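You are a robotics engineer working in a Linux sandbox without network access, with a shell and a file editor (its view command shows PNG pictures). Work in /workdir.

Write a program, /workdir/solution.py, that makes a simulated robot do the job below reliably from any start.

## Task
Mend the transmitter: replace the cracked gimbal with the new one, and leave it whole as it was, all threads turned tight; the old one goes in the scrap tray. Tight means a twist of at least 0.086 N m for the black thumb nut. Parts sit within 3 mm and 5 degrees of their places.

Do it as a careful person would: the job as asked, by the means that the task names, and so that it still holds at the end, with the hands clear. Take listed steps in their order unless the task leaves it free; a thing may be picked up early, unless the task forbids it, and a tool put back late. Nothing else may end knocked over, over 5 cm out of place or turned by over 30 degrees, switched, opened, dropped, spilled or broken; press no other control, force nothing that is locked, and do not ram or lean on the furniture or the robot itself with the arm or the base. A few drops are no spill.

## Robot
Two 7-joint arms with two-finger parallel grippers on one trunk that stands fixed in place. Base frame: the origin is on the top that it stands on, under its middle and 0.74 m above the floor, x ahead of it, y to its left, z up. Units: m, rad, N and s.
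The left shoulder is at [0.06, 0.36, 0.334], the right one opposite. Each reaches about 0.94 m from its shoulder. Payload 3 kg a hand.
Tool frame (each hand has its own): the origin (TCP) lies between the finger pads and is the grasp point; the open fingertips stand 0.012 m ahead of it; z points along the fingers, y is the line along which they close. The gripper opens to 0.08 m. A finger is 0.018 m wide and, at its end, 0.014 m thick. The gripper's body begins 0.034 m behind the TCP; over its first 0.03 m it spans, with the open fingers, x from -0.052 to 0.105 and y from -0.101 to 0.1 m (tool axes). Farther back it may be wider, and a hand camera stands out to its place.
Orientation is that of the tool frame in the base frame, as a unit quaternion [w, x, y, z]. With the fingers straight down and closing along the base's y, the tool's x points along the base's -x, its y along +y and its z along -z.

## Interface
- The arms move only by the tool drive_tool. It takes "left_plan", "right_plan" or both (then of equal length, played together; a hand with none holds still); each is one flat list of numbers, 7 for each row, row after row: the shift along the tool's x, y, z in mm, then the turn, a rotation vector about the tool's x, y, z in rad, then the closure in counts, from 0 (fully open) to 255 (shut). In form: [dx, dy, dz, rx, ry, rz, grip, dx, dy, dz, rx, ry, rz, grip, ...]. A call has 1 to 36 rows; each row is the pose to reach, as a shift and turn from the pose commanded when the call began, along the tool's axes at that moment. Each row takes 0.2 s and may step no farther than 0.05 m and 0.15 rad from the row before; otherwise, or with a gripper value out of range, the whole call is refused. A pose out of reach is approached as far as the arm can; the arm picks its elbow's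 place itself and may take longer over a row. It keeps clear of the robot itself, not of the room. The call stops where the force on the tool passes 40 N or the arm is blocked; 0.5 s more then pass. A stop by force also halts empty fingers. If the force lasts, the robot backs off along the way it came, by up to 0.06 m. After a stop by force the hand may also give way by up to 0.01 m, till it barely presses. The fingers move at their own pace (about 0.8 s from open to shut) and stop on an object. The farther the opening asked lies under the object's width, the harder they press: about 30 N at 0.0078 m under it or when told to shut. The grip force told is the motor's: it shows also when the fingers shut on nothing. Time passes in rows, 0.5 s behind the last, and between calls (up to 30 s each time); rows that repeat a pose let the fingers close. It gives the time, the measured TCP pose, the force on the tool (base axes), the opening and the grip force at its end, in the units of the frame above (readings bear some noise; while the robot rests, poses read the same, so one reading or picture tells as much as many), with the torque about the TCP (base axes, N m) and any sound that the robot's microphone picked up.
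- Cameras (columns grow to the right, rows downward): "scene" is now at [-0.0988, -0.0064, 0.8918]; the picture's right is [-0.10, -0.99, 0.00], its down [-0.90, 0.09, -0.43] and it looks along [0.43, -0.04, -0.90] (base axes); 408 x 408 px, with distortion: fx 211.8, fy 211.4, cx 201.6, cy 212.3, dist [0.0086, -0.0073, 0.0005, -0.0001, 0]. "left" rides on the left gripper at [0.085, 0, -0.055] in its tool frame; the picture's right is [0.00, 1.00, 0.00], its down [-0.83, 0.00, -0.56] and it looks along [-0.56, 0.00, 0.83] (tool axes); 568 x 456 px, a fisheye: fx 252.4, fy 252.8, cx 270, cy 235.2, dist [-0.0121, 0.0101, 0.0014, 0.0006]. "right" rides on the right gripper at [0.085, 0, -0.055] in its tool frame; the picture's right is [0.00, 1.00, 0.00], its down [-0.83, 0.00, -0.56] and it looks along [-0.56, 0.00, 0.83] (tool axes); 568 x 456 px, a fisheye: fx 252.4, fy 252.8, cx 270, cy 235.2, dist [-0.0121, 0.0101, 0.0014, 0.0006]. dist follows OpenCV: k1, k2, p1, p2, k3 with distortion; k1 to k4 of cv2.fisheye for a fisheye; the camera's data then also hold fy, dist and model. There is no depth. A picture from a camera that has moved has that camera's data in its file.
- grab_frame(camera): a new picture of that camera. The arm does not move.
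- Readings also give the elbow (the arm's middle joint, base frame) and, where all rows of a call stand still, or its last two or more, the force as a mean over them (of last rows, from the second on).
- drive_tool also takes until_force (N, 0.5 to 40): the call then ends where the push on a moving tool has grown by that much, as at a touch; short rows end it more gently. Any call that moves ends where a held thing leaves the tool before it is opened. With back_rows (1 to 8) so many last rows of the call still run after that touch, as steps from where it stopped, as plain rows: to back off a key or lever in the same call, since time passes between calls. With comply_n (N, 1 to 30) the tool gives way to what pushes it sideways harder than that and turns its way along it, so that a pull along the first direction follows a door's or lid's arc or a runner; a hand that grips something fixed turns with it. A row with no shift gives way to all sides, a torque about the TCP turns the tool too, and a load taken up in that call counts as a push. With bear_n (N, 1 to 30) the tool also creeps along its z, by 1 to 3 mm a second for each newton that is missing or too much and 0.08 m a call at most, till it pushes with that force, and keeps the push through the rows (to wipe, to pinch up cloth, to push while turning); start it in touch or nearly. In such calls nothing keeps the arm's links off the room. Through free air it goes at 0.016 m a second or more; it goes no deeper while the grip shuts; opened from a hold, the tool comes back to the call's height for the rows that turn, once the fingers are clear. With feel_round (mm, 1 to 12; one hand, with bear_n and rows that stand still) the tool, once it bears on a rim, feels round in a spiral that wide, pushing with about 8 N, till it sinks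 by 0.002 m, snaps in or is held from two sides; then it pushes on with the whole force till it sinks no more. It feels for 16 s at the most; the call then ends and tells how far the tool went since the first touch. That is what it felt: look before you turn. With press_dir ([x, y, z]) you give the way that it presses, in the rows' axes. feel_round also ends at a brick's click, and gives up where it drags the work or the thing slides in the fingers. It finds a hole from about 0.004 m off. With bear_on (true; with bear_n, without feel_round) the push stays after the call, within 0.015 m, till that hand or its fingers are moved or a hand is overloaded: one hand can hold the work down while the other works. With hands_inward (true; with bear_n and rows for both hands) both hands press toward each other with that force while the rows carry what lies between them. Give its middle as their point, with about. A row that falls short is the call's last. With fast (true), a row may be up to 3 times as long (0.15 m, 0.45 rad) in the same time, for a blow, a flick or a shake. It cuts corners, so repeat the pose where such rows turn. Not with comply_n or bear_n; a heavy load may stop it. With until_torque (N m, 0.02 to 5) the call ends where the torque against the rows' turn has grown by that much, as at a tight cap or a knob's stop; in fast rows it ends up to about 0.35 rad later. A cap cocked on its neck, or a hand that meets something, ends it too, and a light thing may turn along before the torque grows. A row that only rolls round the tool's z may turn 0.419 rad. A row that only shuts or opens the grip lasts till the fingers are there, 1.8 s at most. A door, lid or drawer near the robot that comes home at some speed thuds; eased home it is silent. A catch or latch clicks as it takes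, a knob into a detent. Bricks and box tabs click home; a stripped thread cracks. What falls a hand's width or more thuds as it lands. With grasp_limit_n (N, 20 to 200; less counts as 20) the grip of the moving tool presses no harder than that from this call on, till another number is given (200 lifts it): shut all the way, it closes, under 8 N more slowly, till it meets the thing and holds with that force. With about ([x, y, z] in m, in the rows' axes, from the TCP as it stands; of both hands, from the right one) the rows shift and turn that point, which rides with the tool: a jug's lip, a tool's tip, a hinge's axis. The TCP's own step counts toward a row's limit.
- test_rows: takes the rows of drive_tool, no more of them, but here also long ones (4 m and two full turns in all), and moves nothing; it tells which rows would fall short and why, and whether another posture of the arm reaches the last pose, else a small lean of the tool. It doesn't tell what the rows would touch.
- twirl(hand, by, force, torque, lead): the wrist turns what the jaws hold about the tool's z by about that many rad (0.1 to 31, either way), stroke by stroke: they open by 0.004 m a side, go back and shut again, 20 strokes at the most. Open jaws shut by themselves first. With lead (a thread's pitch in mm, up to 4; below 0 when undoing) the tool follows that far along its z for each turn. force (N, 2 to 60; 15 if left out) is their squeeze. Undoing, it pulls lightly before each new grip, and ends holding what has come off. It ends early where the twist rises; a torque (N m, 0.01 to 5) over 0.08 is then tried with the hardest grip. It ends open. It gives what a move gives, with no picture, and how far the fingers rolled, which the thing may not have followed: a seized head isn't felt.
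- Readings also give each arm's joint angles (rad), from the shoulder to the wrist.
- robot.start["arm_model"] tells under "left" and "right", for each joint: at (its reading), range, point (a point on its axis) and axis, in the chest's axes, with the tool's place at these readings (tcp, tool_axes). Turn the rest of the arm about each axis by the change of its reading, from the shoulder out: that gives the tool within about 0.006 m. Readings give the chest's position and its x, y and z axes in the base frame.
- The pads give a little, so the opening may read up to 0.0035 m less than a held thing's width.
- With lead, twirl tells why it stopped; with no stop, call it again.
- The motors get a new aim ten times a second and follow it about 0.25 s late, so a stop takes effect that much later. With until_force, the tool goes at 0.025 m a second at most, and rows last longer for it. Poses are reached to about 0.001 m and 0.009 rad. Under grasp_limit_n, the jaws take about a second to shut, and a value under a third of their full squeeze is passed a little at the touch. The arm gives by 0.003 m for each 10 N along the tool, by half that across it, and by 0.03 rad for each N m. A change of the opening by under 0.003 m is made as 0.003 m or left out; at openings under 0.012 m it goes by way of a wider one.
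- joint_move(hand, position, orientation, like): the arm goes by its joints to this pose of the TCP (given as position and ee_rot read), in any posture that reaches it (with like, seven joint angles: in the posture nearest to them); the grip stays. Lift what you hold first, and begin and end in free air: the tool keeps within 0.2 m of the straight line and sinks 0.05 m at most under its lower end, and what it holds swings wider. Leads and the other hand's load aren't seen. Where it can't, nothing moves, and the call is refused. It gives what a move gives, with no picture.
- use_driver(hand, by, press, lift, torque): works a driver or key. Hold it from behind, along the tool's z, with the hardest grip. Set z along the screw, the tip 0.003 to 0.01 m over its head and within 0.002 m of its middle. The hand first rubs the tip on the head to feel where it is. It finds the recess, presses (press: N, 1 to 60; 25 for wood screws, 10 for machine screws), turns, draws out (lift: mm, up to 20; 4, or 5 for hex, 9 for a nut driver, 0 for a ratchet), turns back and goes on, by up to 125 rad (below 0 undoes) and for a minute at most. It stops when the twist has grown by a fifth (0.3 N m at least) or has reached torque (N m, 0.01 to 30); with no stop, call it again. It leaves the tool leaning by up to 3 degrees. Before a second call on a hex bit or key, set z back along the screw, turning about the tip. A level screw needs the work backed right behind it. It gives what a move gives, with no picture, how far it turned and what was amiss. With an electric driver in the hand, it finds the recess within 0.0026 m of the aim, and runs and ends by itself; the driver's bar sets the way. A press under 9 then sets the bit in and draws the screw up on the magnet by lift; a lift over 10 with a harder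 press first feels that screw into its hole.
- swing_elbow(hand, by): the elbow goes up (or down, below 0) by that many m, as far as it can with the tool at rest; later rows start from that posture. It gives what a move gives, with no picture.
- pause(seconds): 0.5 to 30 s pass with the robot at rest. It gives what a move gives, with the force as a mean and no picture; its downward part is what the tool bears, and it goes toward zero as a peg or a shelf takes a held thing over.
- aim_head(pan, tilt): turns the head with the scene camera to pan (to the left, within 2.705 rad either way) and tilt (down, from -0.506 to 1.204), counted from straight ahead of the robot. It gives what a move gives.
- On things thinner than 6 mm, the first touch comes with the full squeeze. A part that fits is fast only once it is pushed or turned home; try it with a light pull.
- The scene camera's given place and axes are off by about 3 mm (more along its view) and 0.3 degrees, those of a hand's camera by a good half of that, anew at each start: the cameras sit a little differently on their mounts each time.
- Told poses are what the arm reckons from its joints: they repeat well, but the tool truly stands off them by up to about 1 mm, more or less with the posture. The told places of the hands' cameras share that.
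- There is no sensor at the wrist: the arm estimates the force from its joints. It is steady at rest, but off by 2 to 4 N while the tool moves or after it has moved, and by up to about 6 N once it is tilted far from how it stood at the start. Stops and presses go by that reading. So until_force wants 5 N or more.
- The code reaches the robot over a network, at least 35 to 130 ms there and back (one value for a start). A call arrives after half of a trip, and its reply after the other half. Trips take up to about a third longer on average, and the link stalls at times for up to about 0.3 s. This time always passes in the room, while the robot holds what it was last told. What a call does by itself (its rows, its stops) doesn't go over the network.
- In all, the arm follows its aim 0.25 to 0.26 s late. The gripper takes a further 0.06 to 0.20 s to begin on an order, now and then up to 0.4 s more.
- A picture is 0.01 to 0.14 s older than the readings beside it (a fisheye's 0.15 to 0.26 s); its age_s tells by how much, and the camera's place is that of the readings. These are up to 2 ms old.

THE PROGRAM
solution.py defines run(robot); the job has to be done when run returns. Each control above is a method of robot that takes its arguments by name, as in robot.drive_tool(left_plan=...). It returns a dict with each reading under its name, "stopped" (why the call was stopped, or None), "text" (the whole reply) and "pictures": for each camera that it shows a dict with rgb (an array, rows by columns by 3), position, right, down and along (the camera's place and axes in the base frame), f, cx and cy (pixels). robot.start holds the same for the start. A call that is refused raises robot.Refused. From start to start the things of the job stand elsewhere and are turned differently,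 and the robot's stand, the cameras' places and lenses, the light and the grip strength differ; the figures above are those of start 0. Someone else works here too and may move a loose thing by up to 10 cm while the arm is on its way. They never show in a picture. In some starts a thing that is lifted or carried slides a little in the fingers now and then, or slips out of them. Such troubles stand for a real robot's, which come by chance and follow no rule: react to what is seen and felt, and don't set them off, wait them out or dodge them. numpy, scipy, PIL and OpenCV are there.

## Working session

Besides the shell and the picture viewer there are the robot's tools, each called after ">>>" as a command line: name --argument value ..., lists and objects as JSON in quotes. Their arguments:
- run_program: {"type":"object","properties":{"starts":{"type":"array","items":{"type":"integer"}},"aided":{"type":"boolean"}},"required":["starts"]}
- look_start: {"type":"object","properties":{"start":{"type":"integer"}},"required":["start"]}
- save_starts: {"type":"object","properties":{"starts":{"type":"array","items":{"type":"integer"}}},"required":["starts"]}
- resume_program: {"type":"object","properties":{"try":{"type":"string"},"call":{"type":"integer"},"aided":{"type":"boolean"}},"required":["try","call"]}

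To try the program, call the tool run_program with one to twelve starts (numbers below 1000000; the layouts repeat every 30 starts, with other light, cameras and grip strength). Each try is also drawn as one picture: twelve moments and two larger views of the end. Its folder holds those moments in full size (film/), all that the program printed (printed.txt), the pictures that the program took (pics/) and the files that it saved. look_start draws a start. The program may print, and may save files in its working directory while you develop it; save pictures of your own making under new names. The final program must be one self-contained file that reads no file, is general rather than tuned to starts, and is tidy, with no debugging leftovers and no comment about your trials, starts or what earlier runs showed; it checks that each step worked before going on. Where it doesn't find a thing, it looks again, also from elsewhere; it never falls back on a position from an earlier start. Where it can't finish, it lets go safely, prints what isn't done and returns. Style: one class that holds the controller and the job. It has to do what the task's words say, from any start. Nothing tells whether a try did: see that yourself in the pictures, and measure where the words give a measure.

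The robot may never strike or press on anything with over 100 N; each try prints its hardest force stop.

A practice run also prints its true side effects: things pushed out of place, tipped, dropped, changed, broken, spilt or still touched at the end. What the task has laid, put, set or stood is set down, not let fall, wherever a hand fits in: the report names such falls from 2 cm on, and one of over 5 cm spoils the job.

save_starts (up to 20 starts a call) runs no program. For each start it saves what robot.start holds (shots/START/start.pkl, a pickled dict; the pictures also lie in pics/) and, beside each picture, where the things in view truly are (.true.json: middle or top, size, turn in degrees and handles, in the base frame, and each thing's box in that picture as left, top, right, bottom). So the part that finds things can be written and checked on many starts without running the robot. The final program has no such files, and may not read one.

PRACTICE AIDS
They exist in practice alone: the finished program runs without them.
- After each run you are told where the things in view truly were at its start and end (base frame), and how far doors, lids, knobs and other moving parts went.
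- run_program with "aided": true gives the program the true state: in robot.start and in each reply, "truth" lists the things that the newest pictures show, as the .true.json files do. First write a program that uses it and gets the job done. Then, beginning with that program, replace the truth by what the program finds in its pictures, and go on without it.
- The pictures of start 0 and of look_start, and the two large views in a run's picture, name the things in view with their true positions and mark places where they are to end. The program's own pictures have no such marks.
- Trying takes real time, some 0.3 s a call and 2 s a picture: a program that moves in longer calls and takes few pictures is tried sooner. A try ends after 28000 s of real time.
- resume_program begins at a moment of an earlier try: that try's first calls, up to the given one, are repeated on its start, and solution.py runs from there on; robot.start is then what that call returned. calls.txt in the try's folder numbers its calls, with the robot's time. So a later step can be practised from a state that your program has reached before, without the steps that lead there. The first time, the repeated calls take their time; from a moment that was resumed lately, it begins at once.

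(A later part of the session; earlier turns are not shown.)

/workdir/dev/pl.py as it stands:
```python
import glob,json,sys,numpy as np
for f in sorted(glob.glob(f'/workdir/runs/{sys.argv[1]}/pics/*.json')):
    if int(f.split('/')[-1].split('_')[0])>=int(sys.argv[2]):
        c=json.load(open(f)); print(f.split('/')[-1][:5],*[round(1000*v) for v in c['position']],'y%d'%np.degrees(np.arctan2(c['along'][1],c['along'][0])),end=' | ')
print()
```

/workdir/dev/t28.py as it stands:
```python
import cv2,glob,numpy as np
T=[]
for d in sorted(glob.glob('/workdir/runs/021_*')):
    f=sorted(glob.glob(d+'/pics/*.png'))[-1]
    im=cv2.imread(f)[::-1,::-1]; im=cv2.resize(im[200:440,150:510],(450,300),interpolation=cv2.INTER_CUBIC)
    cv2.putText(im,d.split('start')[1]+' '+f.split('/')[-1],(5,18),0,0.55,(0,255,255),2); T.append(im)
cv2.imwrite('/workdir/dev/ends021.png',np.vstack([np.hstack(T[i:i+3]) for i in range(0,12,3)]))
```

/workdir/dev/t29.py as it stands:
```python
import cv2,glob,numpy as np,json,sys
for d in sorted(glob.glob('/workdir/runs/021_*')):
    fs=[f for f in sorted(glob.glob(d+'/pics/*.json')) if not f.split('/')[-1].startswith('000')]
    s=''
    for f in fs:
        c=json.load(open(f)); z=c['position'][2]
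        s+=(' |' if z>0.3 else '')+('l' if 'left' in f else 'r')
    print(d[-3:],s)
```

>>> run_program --starts '[302,315,321,323,325,326,300,301,303,305,309,320]'

```text
start 302: the program ran to its end; ended at 722 s after 396 calls; force stops 0; side effects: none; picture: runs/025_start302/film.png
truly, at the start (base frame, m): new gimbal middle [0.219, -0.17, 0.042], turned 117.0 degrees; right gimbal middle [0.278, 0.034, 0.048], turned -90.0 degrees; gimbal clamp middle [0.278, 0.08, 0.053], turned -90.0 degrees; white face shell middle [0.27, 0.08, 0.05], turned -90.0 degrees; black thumb nut middle [0.226, 0.146, 0.058], turned -90.0 degrees; black thumb nut middle [0.226, 0.014, 0.058], turned -90.0 degrees; cracked gimbal middle [0.278, 0.126, 0.048], turned -90.0 degrees; scrap tray top [0.336, -0.16, 0.014], turned 90.0 degrees; transmitter leaflet middle [0.586, 0.018, 0.133], turned -95.0 degrees; scrap tray middle [0.336, -0.16, 0.024], turned -90.0 degrees; orange fuse middle [0.397, 0.495, 0.02], turned -90.0 degrees; green repair board middle [0.315, 0.08, 0.01], turned -90.0 degrees; blue pack lid middle [0.327, 0.485, 0.017], turned -90.0 degrees
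truly, at the end (base frame, m): new gimbal middle [0.278, 0.126, 0.048], turned -90.0 degrees; right gimbal middle [0.277, 0.034, 0.048], turned -90.0 degrees; gimbal clamp middle [0.278, 0.08, 0.053], turned -90.0 degrees; white face shell middle [0.27, 0.081, 0.05], turned -90.0 degrees; black thumb nut middle [0.226, 0.146, 0.058], turned 83.0 degrees; black thumb nut middle [0.225, 0.014, 0.058], turned 84.0 degrees; cracked gimbal middle [0.336, -0.16, 0.046], turned -90.0 degrees; scrap tray top [0.336, -0.16, 0.014], turned 90.0 degrees; battery pack leaflet middle [0.553, 0.67, 0.133], turned -90.0 degrees; orange fuse middle [0.397, 0.495, 0.02], turned -90.0 degrees; gold thumb nut middle [0.392, 0.608, 0.006], turned -90.0 degrees; blue pack lid middle [0.327, 0.485, 0.017], turned -90.0 degrees; gold thumb nut middle [0.342, 0.608, 0.006], turned -90.0 degrees; copper bus plate middle [0.36, 0.677, 0.006], turned -90.0 degrees; cell holder middle [0.26, 0.67, 0.055], turned -90.0 degrees; grey cell spacer middle [0.24, 0.485, 0.01], turned -90.0 degrees
The transmitter is mended and the cracked gimbal is in the scrap tray.

start 315: the program ran to its end; ended at 720 s after 380 calls; force stops 0; side effects: none; picture: runs/025_start315/film.png
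truly, at the start (base frame, m): new gimbal middle [0.228, -0.078, 0.042], turned -90.0 degrees; right gimbal middle [0.278, 0.034, 0.048], turned -90.0 degrees; gimbal clamp middle [0.278, 0.08, 0.053], turned -90.0 degrees; white face shell middle [0.27, 0.08, 0.05], turned -90.0 degrees; black thumb nut middle [0.226, 0.146, 0.058], turned -90.0 degrees; black thumb nut middle [0.226, 0.014, 0.058], turned -90.0 degrees; cracked gimbal middle [0.278, 0.126, 0.048], turned -90.0 degrees; scrap tray top [0.336, -0.16, 0.014], turned 90.0 degrees; transmitter leaflet middle [0.579, 0.013, 0.133], turned -86.0 degrees; orange fuse middle [0.397, 0.495, 0.02], turned -90.0 degrees; scrap tray middle [0.336, -0.16, 0.024], turned -90.0 degrees; blue pack lid middle [0.327, 0.485, 0.017], turned -90.0 degrees; green repair board middle [0.315, 0.08, 0.01], turned -90.0 degrees; transmitter lower shell middle [0.284, 0.08, 0.036], turned -90.0 degrees
truly, at the end (base frame, m): new gimbal middle [0.279, 0.127, 0.048], turned -91.0 degrees; right gimbal middle [0.277, 0.035, 0.048], turned -91.0 degrees; gimbal clamp middle [0.278, 0.081, 0.053], turned -91.0 degrees; white face shell middle [0.27, 0.081, 0.05], turned -91.0 degrees; black thumb nut middle [0.227, 0.147, 0.058], turned 82.0 degrees; black thumb nut middle [0.225, 0.015, 0.058], turned 83.0 degrees; cracked gimbal middle [0.336, -0.16, 0.046], turned -89.0 degrees; scrap tray top [0.336, -0.16, 0.014], turned 90.0 degrees; battery pack leaflet middle [0.553, 0.67, 0.133], turned -90.0 degrees; orange fuse middle [0.397, 0.495, 0.02], turned -90.0 degrees; gold thumb nut middle [0.392, 0.608, 0.006], turned -90.0 degrees; blue pack lid middle [0.327, 0.485, 0.017], turned -90.0 degrees; gold thumb nut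 middle [0.342, 0.608, 0.006], turned -90.0 degrees; copper bus plate middle [0.36, 0.677, 0.006], turned -90.0 degrees; cell holder middle [0.26, 0.67, 0.055], turned -90.0 degrees; grey cell spacer middle [0.24, 0.485, 0.01], turned -90.0 degrees
The transmitter is mended and the cracked gimbal is in the scrap tray.

start 321: the program ran to its end; ended at 756 s after 395 calls; force stops 0; side effects: none; picture: runs/025_start321/film.png
truly, at the start (base frame, m): new gimbal middle [0.229, -0.167, 0.042], turned -127.0 degrees; right gimbal middle [0.278, 0.034, 0.048], turned -90.0 degrees; gimbal clamp middle [0.278, 0.08, 0.053], turned -90.0 degrees; white face shell middle [0.27, 0.08, 0.05], turned -90.0 degrees; black thumb nut middle [0.226, 0.146, 0.058], turned -90.0 degrees; black thumb nut middle [0.226, 0.014, 0.058], turned -90.0 degrees; cracked gimbal middle [0.278, 0.126, 0.048], turned -90.0 degrees; scrap tray top [0.336, -0.16, 0.014], turned 90.0 degrees; transmitter leaflet middle [0.613, 0.044, 0.133], turned -91.0 degrees; scrap tray middle [0.336, -0.16, 0.024], turned -90.0 degrees; orange fuse middle [0.397, 0.495, 0.02], turned -90.0 degrees; battery pack leaflet middle [0.554, 0.67, 0.133], turned -90.0 degrees
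truly, at the end (base frame, m): new gimbal middle [0.278, 0.127, 0.048], turned -90.0 degrees; right gimbal middle [0.277, 0.035, 0.048], turned -90.0 degrees; gimbal clamp middle [0.277, 0.081, 0.053], turned -90.0 degrees; white face shell middle [0.269, 0.082, 0.05], turned -90.0 degrees; black thumb nut middle [0.226, 0.147, 0.058], turned 82.0 degrees; black thumb nut middle [0.225, 0.015, 0.058], turned 83.0 degrees; cracked gimbal middle [0.336, -0.161, 0.046], turned -90.0 degrees; scrap tray top [0.336, -0.16, 0.014], turned 90.0 degrees; battery pack leaflet middle [0.554, 0.67, 0.133], turned -90.0 degrees; orange fuse middle [0.397, 0.495, 0.02], turned -90.0 degrees; gold thumb nut middle [0.392, 0.608, 0.006], turned -90.0 degrees; blue pack lid middle [0.327, 0.485, 0.017], turned -90.0 degrees; gold thumb nut middle [0.342, 0.608, 0.006], turned -90.0 degrees; copper bus plate middle [0.36, 0.677, 0.006], turned -90.0 degrees; cell holder middle [0.26, 0.67, 0.055], turned -90.0 degrees; grey cell spacer middle [0.24, 0.485, 0.01], turned -90.0 degrees
The transmitter is mended and the cracked gimbal is in the scrap tray.

start 323: the program ran to its end; ended at 696 s after 382 calls; force stops 0; side effects: none; picture: runs/025_start323/film.png
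truly, at the start (base frame, m): new gimbal middle [0.2, -0.035, 0.042], turned 29.0 degrees; right gimbal middle [0.278, 0.084, 0.048], turned -90.0 degrees; gimbal clamp middle [0.278, 0.13, 0.053], turned -90.0 degrees; white face shell middle [0.27, 0.13, 0.05], turned -90.0 degrees; black thumb nut middle [0.226, 0.196, 0.058], turned -90.0 degrees; black thumb nut middle [0.226, 0.064, 0.058], turned -90.0 degrees; cracked gimbal middle [0.278, 0.176, 0.048], turned -90.0 degrees; scrap tray top [0.336, -0.11, 0.014], turned 90.0 degrees; transmitter leaflet middle [0.605, 0.113, 0.133], turned -85.0 degrees; orange fuse middle [0.397, 0.545, 0.02], turned -90.0 degrees; blue pack lid middle [0.327, 0.535, 0.017], turned -90.0 degrees; scrap tray middle [0.336, -0.11, 0.024], turned -90.0 degrees; battery pack leaflet middle [0.554, 0.72, 0.133], turned -90.0 degrees; gold thumb nut middle [0.392, 0.658, 0.006], turned -90.0 degrees; green repair board middle [0.315, 0.13, 0.01], turned -90.0 degrees; gold thumb nut middle [0.342, 0.658, 0.006], turned -90.0 degrees
truly, at the end (base frame, m): new gimbal middle [0.277, 0.177, 0.048], turned -91.0 degrees; right gimbal middle [0.277, 0.085, 0.048], turned -90.0 degrees; gimbal clamp middle [0.278, 0.131, 0.053], turned -90.0 degrees; white face shell middle [0.269, 0.131, 0.05], turned -90.0 degrees; black thumb nut middle [0.225, 0.197, 0.058], turned 82.0 degrees; black thumb nut middle [0.225, 0.065, 0.058], turned 83.0 degrees; cracked gimbal middle [0.336, -0.111, 0.046], turned -89.0 degrees; scrap tray top [0.336, -0.11, 0.014], turned 90.0 degrees; orange fuse middle [0.397, 0.545, 0.02], turned -90.0 degrees; battery pack leaflet middle [0.554, 0.72, 0.133], turned -90.0 degrees; blue pack lid middle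 [0.327, 0.535, 0.017], turned -90.0 degrees; gold thumb nut middle [0.392, 0.658, 0.006], turned -90.0 degrees; gold thumb nut middle [0.342, 0.658, 0.006], turned -90.0 degrees; grey cell spacer middle [0.24, 0.535, 0.01], turned -90.0 degrees; copper bus plate middle [0.36, 0.727, 0.006], turned -90.0 degrees; orange t-shirt middle [0.183, -0.622, 0.04], its own corners (two of the hem, then the upper outer ends) [[0.193, -0.505, 0.002], [0.202, -0.633, 0.002], [0.079, -0.521, 0.002], [0.254, -0.549, 0.001]], the middle of its top edge [0.159, -0.756, 0.005], 13% lying open
The transmitter is mended and the cracked gimbal is in the scrap tray.

start 325: the program ran to its end; ended at 714 s after 399 calls; force stops 0; side effects: none; picture: runs/025_start325/film.png
truly, at the start (base frame, m): new gimbal middle [0.224, -0.124, 0.042], turned 145.0 degrees; right gimbal middle [0.278, 0.034, 0.048], turned -90.0 degrees; gimbal clamp middle [0.278, 0.08, 0.053], turned -90.0 degrees; white face shell middle [0.27, 0.08, 0.05], turned -90.0 degrees; black thumb nut middle [0.226, 0.146, 0.058], turned -90.0 degrees; black thumb nut middle [0.226, 0.014, 0.058], turned -90.0 degrees; cracked gimbal middle [0.278, 0.126, 0.048], turned -90.0 degrees; scrap tray top [0.336, -0.16, 0.014], turned 90.0 degrees; transmitter leaflet middle [0.583, 0.038, 0.133], turned -97.0 degrees; green repair board middle [0.315, 0.08, 0.01], turned -90.0 degrees; scrap tray middle [0.336, -0.16, 0.024], turned -90.0 degrees; orange fuse middle [0.397, 0.495, 0.02], turned -90.0 degrees; transmitter lower shell middle [0.284, 0.08, 0.036], turned -90.0 degrees; blue pack lid middle [0.327, 0.485, 0.017], turned -90.0 degrees; grey cell spacer middle [0.24, 0.485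, 0.01], turned -90.0 degrees
truly, at the end (base frame, m): new gimbal middle [0.278, 0.125, 0.048], turned -90.0 degrees; right gimbal middle [0.277, 0.033, 0.048], turned -90.0 degrees; gimbal clamp middle [0.277, 0.079, 0.053], turned -90.0 degrees; white face shell middle [0.269, 0.08, 0.05], turned -90.0 degrees; black thumb nut middle [0.225, 0.145, 0.058], turned 83.0 degrees; black thumb nut middle [0.225, 0.013, 0.058], turned 84.0 degrees; cracked gimbal middle [0.336, -0.161, 0.046], turned -90.0 degrees; scrap tray top [0.336, -0.16, 0.014], turned 90.0 degrees; battery pack leaflet middle [0.553, 0.67, 0.133], turned -90.0 degrees; orange fuse middle [0.397, 0.495, 0.02], turned -90.0 degrees; gold thumb nut middle [0.392, 0.608, 0.006], turned -90.0 degrees; blue pack lid middle [0.327, 0.485, 0.017], turned -90.0 degrees; gold thumb nut middle [0.342, 0.608, 0.006], turned -90.0 degrees; copper bus plate middle [0.36, 0.677, 0.006], turned -90.0 degrees; cell holder middle [0.26, 0.67, 0.055], turned -90.0 degrees; grey cell spacer middle [0.24, 0.485, 0.01], turned -90.0 degrees
The transmitter is mended and the cracked gimbal is in the scrap tray.

start 326: the program ran to its end; ended at 772 s after 408 calls; force stops 0; side effects: none; picture: runs/025_start326/film.png
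truly, at the start (base frame, m): new gimbal middle [0.205, -0.102, 0.042], turned 0.0 degrees; right gimbal middle [0.278, 0.034, 0.048], turned -90.0 degrees; gimbal clamp middle [0.278, 0.08, 0.053], turned -90.0 degrees; white face shell middle [0.27, 0.08, 0.05], turned -90.0 degrees; black thumb nut middle [0.226, 0.146, 0.058], turned -90.0 degrees; black thumb nut middle [0.226, 0.014, 0.058], turned -90.0 degrees; cracked gimbal middle [0.278, 0.126, 0.048], turned -90.0 degrees; scrap tray top [0.336, -0.16, 0.014], turned 90.0 degrees; transmitter leaflet middle [0.583, 0.046, 0.133], turned -98.0 degrees; green repair board middle [0.315, 0.08, 0.01], turned -90.0 degrees; transmitter lower shell middle [0.284, 0.08, 0.036], turned -90.0 degrees; orange fuse middle [0.397, 0.495, 0.02], turned -90.0 degrees; blue pack lid middle [0.327, 0.485, 0.017], turned -90.0 degrees; scrap tray middle [0.336, -0.16, 0.024], turned -90.0 degrees
truly, at the end (base frame, m): new gimbal middle [0.277, 0.126, 0.048], turned -90.0 degrees; right gimbal middle [0.277, 0.033, 0.048], turned -90.0 degrees; gimbal clamp middle [0.276, 0.079, 0.053], turned -90.0 degrees; white face shell middle [0.268, 0.079, 0.05], turned -90.0 degrees; black thumb nut middle [0.225, 0.145, 0.058], turned 82.0 degrees; black thumb nut middle [0.225, 0.013, 0.058], turned -66.0 degrees; cracked gimbal middle [0.336, -0.161, 0.046], turned -90.0 degrees; scrap tray top [0.336, -0.16, 0.014], turned 90.0 degrees; battery pack leaflet middle [0.553, 0.67, 0.133], turned -90.0 degrees; orange fuse middle [0.397, 0.495, 0.02], turned -90.0 degrees; gold thumb nut middle [0.392, 0.608, 0.006], turned -90.0 degrees; blue pack lid middle [0.327, 0.485, 0.017], turned -90.0 degrees; gold thumb nut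 middle [0.342, 0.608, 0.006], turned -90.0 degrees; copper bus plate middle [0.36, 0.677, 0.006], turned -90.0 degrees; cell holder middle [0.26, 0.67, 0.055], turned -90.0 degrees; grey cell spacer middle [0.24, 0.485, 0.01], turned -90.0 degrees
The transmitter is mended and the cracked gimbal is in the scrap tray.

start 300: the program ran to its end; ended at 777 s after 466 calls; force stops 0; side effects: none; picture: runs/025_start300/film.png
truly, at the start (base frame, m): new gimbal middle [0.178, -0.128, 0.042], turned -90.0 degrees; right gimbal middle [0.228, -0.016, 0.048], turned -90.0 degrees; white face shell middle [0.22, 0.03, 0.05], turned -90.0 degrees; black thumb nut middle [0.176, 0.096, 0.058], turned -90.0 degrees; black thumb nut middle [0.176, -0.036, 0.058], turned -90.0 degrees; cracked gimbal middle [0.228, 0.076, 0.048], turned -90.0 degrees; scrap tray top [0.286, -0.21, 0.014], turned 90.0 degrees; transmitter leaflet middle [0.516, -0.066, 0.133], turned -92.0 degrees; green repair board middle [0.265, 0.03, 0.01], turned -90.0 degrees; scrap tray middle [0.286, -0.21, 0.024], turned -90.0 degrees; orange fuse middle [0.347, 0.445, 0.02], turned -90.0 degrees; transmitter lower shell middle [0.234, 0.03, 0.036], turned -90.0 degrees; blue pack lid middle [0.277, 0.435, 0.017], turned -90.0 degrees
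truly, at the end (base frame, m): new gimbal middle [0.227, 0.075, 0.048], turned -90.0 degrees; right gimbal middle [0.227, -0.017, 0.048], turned -90.0 degrees; gimbal clamp middle [0.226, 0.028, 0.053], turned -90.0 degrees; white face shell middle [0.218, 0.029, 0.05], turned -90.0 degrees; black thumb nut middle [0.175, 0.095, 0.058], turned 83.0 degrees; black thumb nut middle [0.175, -0.037, 0.058], turned 87.0 degrees; cracked gimbal middle [0.286, -0.209, 0.046], turned -90.0 degrees; scrap tray top [0.286, -0.21, 0.014], turned 90.0 degrees; battery pack leaflet middle [0.504, 0.62, 0.133], turned -90.0 degrees; orange fuse middle [0.347, 0.445, 0.02], turned -90.0 degrees; gold thumb nut middle [0.342, 0.558, 0.006], turned -90.0 degrees; gold thumb nut middle [0.292, 0.558, 0.006], turned -90.0 degrees; copper bus plate middle [0.31, 0.627, 0.006], turned -90.0 degrees; blue pack lid middle [0.277, 0.435, 0.017], turned -90.0 degrees; copper bus plate middle [0.31, 0.703, 0.006], turned -90.0 degrees; cell holder middle [0.21, 0.62, 0.055], turned -90.0 degrees
The transmitter is mended and the cracked gimbal is in the scrap tray.

start 301: the program ran to its end; ended at 778 s after 426 calls; force stops 0; side effects: none; picture: runs/025_start301/film.png
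truly, at the start (base frame, m): new gimbal middle [0.155, -0.186, 0.042], turned -133.0 degrees; right gimbal middle [0.228, -0.016, 0.048], turned -90.0 degrees; gimbal clamp middle [0.228, 0.03, 0.053], turned -90.0 degrees; white face shell middle [0.22, 0.03, 0.05], turned -90.0 degrees; black thumb nut middle [0.176, 0.096, 0.058], turned -90.0 degrees; black thumb nut middle [0.176, -0.036, 0.058], turned -90.0 degrees; cracked gimbal middle [0.228, 0.076, 0.048], turned -90.0 degrees; scrap tray top [0.286, -0.21, 0.014], turned 90.0 degrees; transmitter leaflet middle [0.517, 0.033, 0.133], turned -87.0 degrees; scrap tray middle [0.286, -0.21, 0.024], turned -90.0 degrees; orange fuse middle [0.347, 0.445, 0.02], turned -90.0 degrees; green repair board middle [0.265, 0.03, 0.01], turned -90.0 degrees
truly, at the end (base frame, m): new gimbal middle [0.227, 0.076, 0.048], turned -90.0 degrees; right gimbal middle [0.228, -0.016, 0.048], turned -90.0 degrees; gimbal clamp middle [0.227, 0.03, 0.053], turned -89.0 degrees; white face shell middle [0.22, 0.031, 0.05], turned -90.0 degrees; black thumb nut middle [0.175, 0.096, 0.058], turned 83.0 degrees; black thumb nut middle [0.176, -0.036, 0.058], turned 86.0 degrees; cracked gimbal middle [0.285, -0.211, 0.046], turned -90.0 degrees; scrap tray top [0.286, -0.21, 0.014], turned 90.0 degrees; battery pack leaflet middle [0.503, 0.62, 0.133], turned -90.0 degrees; orange fuse middle [0.347, 0.445, 0.02], turned -90.0 degrees; gold thumb nut middle [0.342, 0.558, 0.006], turned -90.0 degrees; gold thumb nut middle [0.292, 0.558, 0.006], turned -90.0 degrees; copper bus plate middle [0.31, 0.627, 0.006], turned -90.0 degrees; blue pack lid middle [0.277, 0.435, 0.017], turned -90.0 degrees; copper bus plate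 middle [0.31, 0.703, 0.006], turned -90.0 degrees; cell holder middle [0.21, 0.62, 0.055], turned -90.0 degrees
The transmitter is mended and the cracked gimbal is in the scrap tray.

start 303: the program ran to its end; ended at 711 s after 391 calls; force stops 0; side effects: none; picture: runs/025_start303/film.png
truly, at the start (base frame, m): new gimbal middle [0.181, -0.069, 0.04], turned -126.0 degrees; right gimbal middle [0.278, 0.084, 0.048], turned -90.0 degrees; gimbal clamp middle [0.278, 0.13, 0.053], turned -90.0 degrees; white face shell middle [0.27, 0.13, 0.05], turned -90.0 degrees; black thumb nut middle [0.226, 0.196, 0.058], turned -90.0 degrees; black thumb nut middle [0.226, 0.064, 0.058], turned -90.0 degrees; cracked gimbal middle [0.278, 0.176, 0.048], turned -90.0 degrees; scrap tray top [0.336, -0.11, 0.014], turned 90.0 degrees; orange fuse middle [0.397, 0.545, 0.02], turned -90.0 degrees; battery pack leaflet middle [0.554, 0.72, 0.133], turned -90.0 degrees; blue pack lid middle [0.327, 0.535, 0.017], turned -90.0 degrees; gold thumb nut middle [0.392, 0.658, 0.006], turned -90.0 degrees; transmitter leaflet middle [0.607, 0.098, 0.133], turned -88.0 degrees; gold thumb nut middle [0.342, 0.658, 0.006], turned -90.0 degrees; grey cell spacer middle [0.24, 0.535, 0.01], turned -90.0 degrees; copper bus plate middle [0.36, 0.727, 0.006], turned -90.0 degrees
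truly, at the end (base frame, m): new gimbal middle [0.277, 0.176, 0.048], turned -90.0 degrees; right gimbal middle [0.277, 0.084, 0.048], turned -90.0 degrees; white face shell middle [0.269, 0.131, 0.05], turned -90.0 degrees; black thumb nut middle [0.225, 0.196, 0.058], turned 44.0 degrees; black thumb nut middle [0.225, 0.064, 0.058], turned 83.0 degrees; cracked gimbal middle [0.336, -0.111, 0.046], turned -90.0 degrees; scrap tray top [0.336, -0.11, 0.014], turned 90.0 degrees; orange fuse middle [0.397, 0.545, 0.02], turned -90.0 degrees; battery pack leaflet middle [0.554, 0.72, 0.133], turned -90.0 degrees; blue pack lid middle [0.327, 0.535, 0.017], turned -90.0 degrees; gold thumb nut middle [0.392, 0.658, 0.006], turned -90.0 degrees; gold thumb nut middle [0.342, 0.658, 0.006], turned -90.0 degrees; grey cell spacer middle [0.24, 0.535, 0.01], turned -90.0 degrees; copper bus plate middle [0.36, 0.727, 0.006], turned -90.0 degrees; orange t-shirt middle [0.183, -0.622, 0.04], its own corners (two of the hem, then the upper outer ends) [[0.193, -0.505, 0.002], [0.202, -0.633, 0.002], [0.079, -0.521, 0.002], [0.254, -0.549, 0.001]], the middle of its top edge [0.159, -0.756, 0.005], 13% lying open; cell holder middle [0.26, 0.72, 0.055], turned -90.0 degrees
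The transmitter is mended and the cracked gimbal is in the scrap tray.

start 305: the program ran to its end; ended at 787 s after 433 calls; force stops 0; side effects: none; picture: runs/025_start305/film.png
truly, at the start (base frame, m): new gimbal middle [0.175, -0.222, 0.038], turned 20.0 degrees; right gimbal middle [0.278, -0.066, 0.048], turned -90.0 degrees; gimbal clamp middle [0.278, -0.02, 0.053], turned -90.0 degrees; white face shell middle [0.27, -0.02, 0.05], turned -90.0 degrees; black thumb nut middle [0.226, 0.046, 0.058], turned -90.0 degrees; black thumb nut middle [0.226, -0.086, 0.058], turned -90.0 degrees; cracked gimbal middle [0.278, 0.026, 0.048], turned -90.0 degrees; scrap tray top [0.336, -0.26, 0.014], turned 90.0 degrees; transmitter leaflet middle [0.576, -0.052, 0.133], turned -95.0 degrees; scrap tray middle [0.336, -0.26, 0.024], turned -90.0 degrees; green repair board middle [0.315, -0.02, 0.01], turned -90.0 degrees
truly, at the end (base frame, m): new gimbal middle [0.278, 0.025, 0.048], turned -90.0 degrees; right gimbal middle [0.278, -0.067, 0.048], turned -90.0 degrees; gimbal clamp middle [0.277, -0.021, 0.053], turned -90.0 degrees; white face shell middle [0.269, -0.021, 0.05], turned -90.0 degrees; black thumb nut middle [0.225, 0.045, 0.058], turned 80.0 degrees; black thumb nut middle [0.225, -0.087, 0.058], turned 84.0 degrees; cracked gimbal middle [0.336, -0.259, 0.046], turned -90.0 degrees; scrap tray top [0.336, -0.26, 0.014], turned 90.0 degrees; battery pack leaflet middle [0.554, 0.57, 0.133], turned -90.0 degrees; gold thumb nut middle [0.392, 0.508, 0.006], turned -90.0 degrees; copper bus plate middle [0.36, 0.577, 0.006], turned -90.0 degrees; gold thumb nut middle [0.342, 0.508, 0.006], turned -90.0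 degrees; orange fuse middle [0.397, 0.395, 0.02], turned -90.0 degrees; lithium cell middle [0.379, 0.737, 0.039], turned 90.0 degrees; cell holder middle [0.26, 0.57, 0.055], turned -90.0 degrees; copper bus plate middle [0.36, 0.653, 0.006], turned -90.0 degrees
The transmitter is mended and the cracked gimbal is in the scrap tray.

start 309: the program ran to its end; ended at 736 s after 401 calls; force stops 0; side effects: none; picture: runs/025_start309/film.png
truly, at the start (base frame, m): new gimbal middle [0.177, -0.184, 0.039], turned 127.0 degrees; right gimbal middle [0.278, -0.016, 0.048], turned -90.0 degrees; gimbal clamp middle [0.278, 0.03, 0.053], turned -90.0 degrees; white face shell middle [0.27, 0.03, 0.05], turned -90.0 degrees; black thumb nut middle [0.226, 0.096, 0.058], turned -90.0 degrees; black thumb nut middle [0.226, -0.036, 0.058], turned -90.0 degrees; cracked gimbal middle [0.278, 0.076, 0.048], turned -90.0 degrees; scrap tray top [0.336, -0.21, 0.014], turned 90.0 degrees; transmitter leaflet middle [0.566, 0.085, 0.133], turned -93.0 degrees; scrap tray middle [0.336, -0.21, 0.024], turned -90.0 degrees; green repair board middle [0.315, 0.03, 0.01], turned -90.0 degrees; transmitter lower shell middle [0.284, 0.03, 0.036], turned -90.0 degrees
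truly, at the end (base frame, m): new gimbal middle [0.278, 0.075, 0.048], turned -90.0 degrees; right gimbal middle [0.279, -0.016, 0.048], turned -90.0 degrees; gimbal clamp middle [0.278, 0.029, 0.053], turned -90.0 degrees; white face shell middle [0.271, 0.03, 0.05], turned -90.0 degrees; black thumb nut middle [0.226, 0.096, 0.058], turned 82.0 degrees; black thumb nut middle [0.226, -0.036, 0.058], turned 85.0 degrees; cracked gimbal middle [0.336, -0.211, 0.046], turned -90.0 degrees; scrap tray top [0.336, -0.21, 0.014], turned 90.0 degrees; battery pack leaflet middle [0.553, 0.62, 0.133], turned -90.0 degrees; orange fuse middle [0.397, 0.445, 0.02], turned -90.0 degrees; gold thumb nut middle [0.392, 0.558, 0.006], turned -90.0 degrees; gold thumb nut middle [0.342, 0.558, 0.006], turned -90.0 degrees; copper bus plate middle [0.36, 0.627, 0.006], turned -90.0 degrees; blue pack lid middle [0.327, 0.435, 0.017], turned -90.0 degrees; cell holder middle [0.26, 0.62, 0.055], turned -90.0 degrees; copper bus plate middle [0.36, 0.703, 0.006], turned -90.0 degrees
The transmitter is mended and the cracked gimbal is in the scrap tray.

start 320: the program ran to its end; ended at 708 s after 397 calls; force stops 0; side effects: none; picture: runs/025_start320/film.png
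truly, at the start (base frame, m): new gimbal middle [0.224, -0.133, 0.042], turned -165.0 degrees; right gimbal middle [0.278, 0.034, 0.048], turned -90.0 degrees; gimbal clamp middle [0.278, 0.08, 0.053], turned -90.0 degrees; white face shell middle [0.27, 0.08, 0.05], turned -90.0 degrees; black thumb nut middle [0.226, 0.146, 0.058], turned -90.0 degrees; black thumb nut middle [0.226, 0.014, 0.058], turned -90.0 degrees; cracked gimbal middle [0.278, 0.126, 0.048], turned -90.0 degrees; scrap tray top [0.336, -0.16, 0.014], turned 90.0 degrees; transmitter leaflet middle [0.578, 0.002, 0.133], turned -92.0 degrees; scrap tray middle [0.336, -0.16, 0.024], turned -90.0 degrees; orange fuse middle [0.397, 0.495, 0.02], turned -90.0 degrees; green repair board middle [0.315, 0.08, 0.01], turned -90.0 degrees; transmitter lower shell middle [0.284, 0.08, 0.036], turned -90.0 degrees; battery pack leaflet middle [0.554, 0.67, 0.133], turned -90.0 degrees; blue pack lid middle [0.327, 0.485, 0.017], turned -90.0 degrees
truly, at the end (base frame, m): new gimbal middle [0.277, 0.125, 0.048], turned -90.0 degrees; right gimbal middle [0.277, 0.033, 0.048], turned -90.0 degrees; gimbal clamp middle [0.276, 0.079, 0.053], turned -90.0 degrees; white face shell middle [0.268, 0.08, 0.05], turned -90.0 degrees; black thumb nut middle [0.225, 0.145, 0.058], turned 85.0 degrees; black thumb nut middle [0.225, 0.013, 0.058], turned 84.0 degrees; cracked gimbal middle [0.337, -0.161, 0.046], turned -90.0 degrees; scrap tray top [0.336, -0.16, 0.014], turned 90.0 degrees; battery pack leaflet middle [0.554, 0.67, 0.133], turned -90.0 degrees; orange fuse middle [0.397, 0.495, 0.02], turned -90.0 degrees; gold thumb nut middle [0.392, 0.608, 0.006], turned -90.0 degrees; blue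 pack lid middle [0.327, 0.485, 0.017], turned -90.0 degrees; gold thumb nut middle [0.342, 0.608, 0.006], turned -90.0 degrees; copper bus plate middle [0.36, 0.677, 0.006], turned -90.0 degrees; cell holder middle [0.26, 0.67, 0.055], turned -90.0 degrees; grey cell spacer middle [0.24, 0.485, 0.01], turned -90.0 degrees
The transmitter is mended and the cracked gimbal is in the scrap tray.
```

```bash
cd /workdir/dev && sed -i 's/021/025/g' t28.py t29.py && python t28.py && python t29.py; for s in 303 326; do python pl.py 025_start$s 0 | tr '|' '\n' | tail -22 | tr '\n' '|'; echo; grep -n "twirl" -B1 ../runs/025_start$s/calls.txt | tr '\n' ' '; echo; done; for d in ../runs/025_*; do echo -n "$(basename $d) twirl secs: "; awk '/twirl/{printf "%.1f ", $2-p} {p=$2}' $d/calls.txt; echo; done
```

```text
300  |r |rr |rrrrrr |rrrrrr |rrrrrr |rrrrrr |r |llllll |llll |llll |lllllllll |lllllllll |l |rrrrrrrr |rrrrrr |rrrrrr |r
301  |r |rr |rrrrr |rrrrrr |rrrrrr |rrrrrr |r |llllll |lllllllll |lllllllll |l |rrrrrrrr |rrrrrr |rrrrrr |r
302  |r |rr |rrrrr |rrrrrr |rrrrrr |rrrrrr |rrrrrr |r |lllllllll |lllllllll |l |rrrrrrrr |rrrrrr |rrrrrr |r
303  |r |rr |rrrrr |rrrrrr |rrrrrr |rrrrrr |rrrrrr |rrrrrrrrr |rrrrrrrrr |rrrrrrrr |rrrrrr |rrr |rrrrrr |r
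305  |r |rr |rrrrr |rrrrrr |rrrrrr |rrrrrr |r |llllll |lllll |lllllllll |lllllllll |l |rrrrrrrr |rrrrrr |rrrrrr |r
309  |r |rr |rrrrrr |rrrrrr |rrrrrr |rrrrrr |rrrrrr |r |lllllllll |lllllllll |l |rrrrrrrr |rrrrrr |rrrrrr |r
315  |r |rr |rrrrr |rrrrrr |rrrrrr |rrrrrr |rrrrrr |rrrrrrrrr |rrrrrrrrr |rrrrrrrr |rrrrrr |rrrrrr |r
320  |r |rr |rrrrr |rrrrrr |rrrrrr |rrrrrr |rrrrrr |r |lllllllll |lllllllll |l |rrrrrrrr |rrrrrr |rrrrrr |r
321  |r |rr |rrrrr |rrrrrr |rrrrrr |rrrrrr |rrrrrr |r |lllllllll |lllllllll |l |rrrrrrrr |rrrrrr |rrrrrr |r
323  |r |rr |rrrrr |rrrrrr |rrrrrr |rrrrrr |rrrrrr |rrrrrrrrr |rrrrrrrrr |rrrrrrrr |rrrrrr |rrrrrr |r
325  |r |rr |rrrrrr |rrrrrr |rrrrrr |rrrrrr |rrrrrr |r |lllllllll |lllllllll |l |rrrrrrrr |rrrrrr |rrrrrr |r
326  |r |rr |rrrrrr |rrrrrr |rrrrrr |rrrrrr |rrrrrr |r |lllllllll |lllllllll |l |rrrrrrrr |rrr |rrrrrr |rrrrrr |r
 305_r 202 329 127 y0 | 313_r 178 131 180 y0 | 317_r 178 130 138 y0 | 323_r 178 132 122 y0 | 327_r 178 130 176 y0 | 330_r 231 132 336 y0 | 334_r 312 -15 180 y0 | 338_r 312 -15 108 y0 | 347_r 143 65 144 y0 | 353_r 142 66 127 y0 | 376_r 250 -17 180 y105 | 379_r 231 132 336 y0 | 383_r 315 42 180 y0 | 386_r 316 42 109 y0 | 390_r 232 132 336 y0 | 394_r 277 -44 181 y30 | 397_r 278 -45 108 y30 | 407_r 142 196 145 y0 | 413_r 140 198 127 y0 | 434_r 256 118 180 y110 | 438_r 231 132 335 y0 | |
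325-325 545.5 s drive_tool 326:326 561.3 s twirl -- 380-380 679.9 s drive_tool 381:381 695.7 s twirl 
 326_r 200 275 127 y0 | 335_r 176 78 182 y0 | 338_r 175 78 137 y0 | 344_r 175 78 121 y0 | 349_r 174 77 175 y0 | 352_r 228 78 336 y0 | 356_r 310 -70 181 y0 | 359_r 310 -69 108 y0 | 363_r 228 78 336 y0 | 368_r 416 -73 179 y135 | 371_r 419 -73 108 y135 | 380_r 140 13 143 y0 | 387_r 140 12 127 y0 | 408_r 226 -73 180 y90 | 412_r 228 78 335 y0 | 416_r 309 -13 181 y0 | 419_r 310 -12 108 y0 | 428_r 140 143 144 y0 | 434_r 139 144 127 y0 | 456_r 247 62 181 y104 | 459_r 227 78 335 y0 | |
353-353 616.0 s drive_tool 354:354 631.7 s twirl -- 397-397 740.2 s drive_tool 398:398 756.0 s twirl 
025_start300 twirl secs: 15.9 15.6 
025_start301 twirl secs: 16.2 26.9 
025_start302 twirl secs: 16.1 16.2 
025_start303 twirl secs: 15.8 15.8 
025_start305 twirl secs: 16.7 16.0 
025_start309 twirl secs: 15.5 15.6 
025_start315 twirl secs: 15.3 15.9 
025_start320 twirl secs: 15.7 16.0 
025_start321 twirl secs: 15.9 16.4 
025_start323 twirl secs: 15.7 16.2 
025_start325 twirl secs: 15.8 15.6 
025_start326 twirl secs: 15.7 15.8 
```

View /workdir/dev/ends025.png

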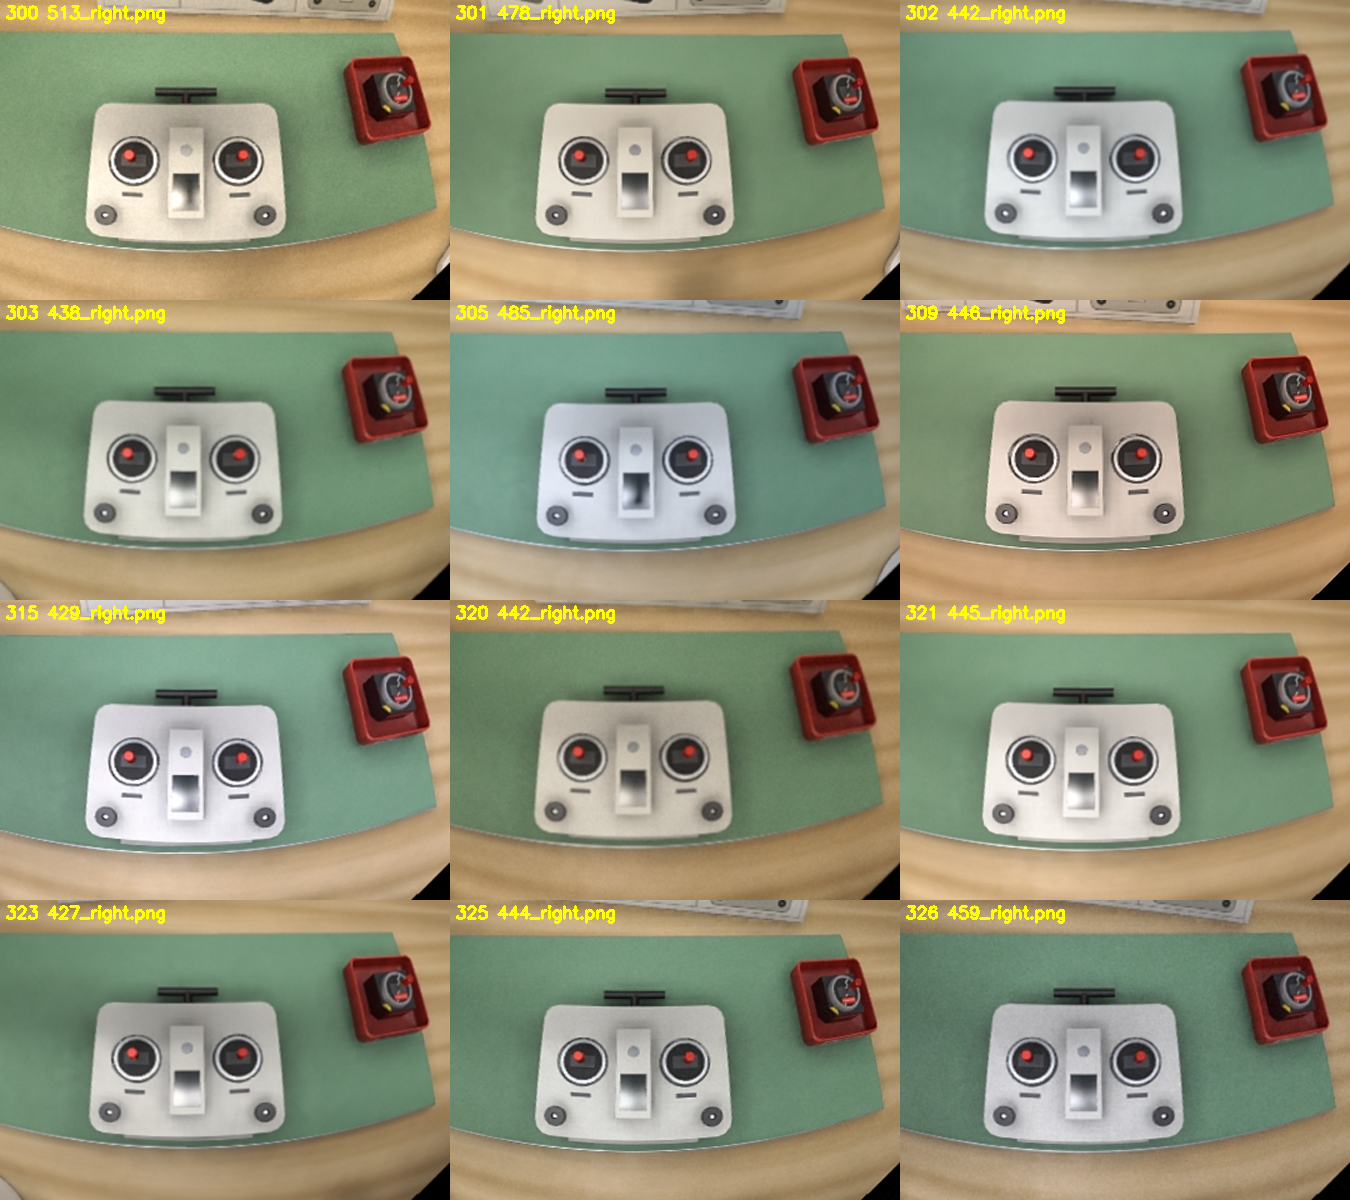

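```bash
cd /workdir/dev && for s in 300 305; do python pl.py 025_start$s 190 | tr '|' '\n' | grep _l | head -24 | tr '\n' '|'; echo; done; cat > t41.py <<'EOF'
import cv2,glob,numpy as np,json,sys
T=[]
for a in sys.argv[1:]:
    d,r=a.split(':'); lo,hi=map(int,r.split('-'))
    for f in sorted(glob.glob(f'/workdir/runs/{d}/pics/*.png')):
        k=int(f.split('/')[-1].split('_')[0])
        if lo<=k<=hi:
            im=cv2.resize(cv2.imread(f)[::-1,::-1],(300,241),interpolation=cv2.INTER_AREA)
            cv2.putText(im,d[9:]+' '+f.split('/')[-1][:5],(5,16),0,0.5,(0,0,255),2); T.append(im)
n=5; T+=[0*T[0]]*(-len(T)%n)
cv2.imwrite('/workdir/dev/o.png',np.vstack([np.hstack(T[i:i+n]) for i in range(0,len(T),n)]))
EOF
```

```text
 212_l 180 29 335 y0 | 216_l 226 161 179 y-89 | 219_l 229 161 130 y-91 | 228_l 285 -124 136 y-89 | 231_l 287 -124 118 y-89 | 239_l 287 -124 180 y-89 | 242_l 178 29 336 y0 | 246_l 226 160 180 y-88 | 249_l 178 -44 179 y-90 | 253_l 178 -42 125 y-90 | 257_l 179 29 335 y0 | 264_l 248 -28 196 y-95 | 268_l 250 -26 142 y-93 | 276_l 287 -29 130 y-89 | 285_l 180 28 334 y0 | 289_l 226 160 180 y-89 | 292_l 287 -18 179 y-90 | 295_l 288 -15 126 y-90 | 304_l 225 161 127 y-89 | 307_l 226 162 119 y-89 | 313_l 227 160 103 y-89 | 317_l 226 161 176 y-89 | 319_l 226 161 176 y-89 | 322_l 179 33 334 y0 |
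 198_l 229 -19 335 y0 | 203_l 278 111 180 y-89 | 206_l 278 112 130 y-91 | 215_l 337 -174 136 y-89 | 218_l 336 -176 122 y-90 | 225_l 336 -176 180 y-89 | 229_l 229 -21 334 y0 | 247_l 250 -195 182 y-155 | 250_l 251 -191 122 y-154 | 259_l 249 -142 109 y0 | 262_l 247 -142 93 y0 | 271_l 231 -20 334 y0 | 275_l 277 109 178 y-89 | 278_l 429 -144 178 y179 | 281_l 427 -142 124 y179 | 290_l 276 111 126 y-89 | 293_l 277 109 118 y-90 | 300_l 278 110 103 y-90 | 304_l 278 110 176 y-90 | 306_l 278 110 176 y-90 | 309_l 229 -21 334 y0 | 313_l 193 -20 179 y0 | 316_l 317 94 179 y1 | 319_l 315 95 109 y0 |
```

```bash
cd /workdir/dev && python t41.py 025_start300:242-295 025_start303:383-397 025_start326:356-371; paste <(grep grab_frame ../runs/025_start300/calls.txt) <(ls ../runs/025_start300/pics/*.png | grep -v 000_) | grep "25[0-9]_\|26[0-9]_\|27[0-9]_\|28[0-9]_"
```

```text
217 350.5 s grab_frame	../runs/025_start300/pics/253_left.png
221 356.5 s grab_frame	../runs/025_start300/pics/257_left.png
228 366.6 s grab_frame	../runs/025_start300/pics/264_left.png
231 370.9 s grab_frame	../runs/025_start300/pics/268_left.png
239 380.2 s grab_frame	../runs/025_start300/pics/276_left.png
247 391.7 s grab_frame	../runs/025_start300/pics/285_left.png
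251 396.1 s grab_frame	../runs/025_start300/pics/289_left.png
```

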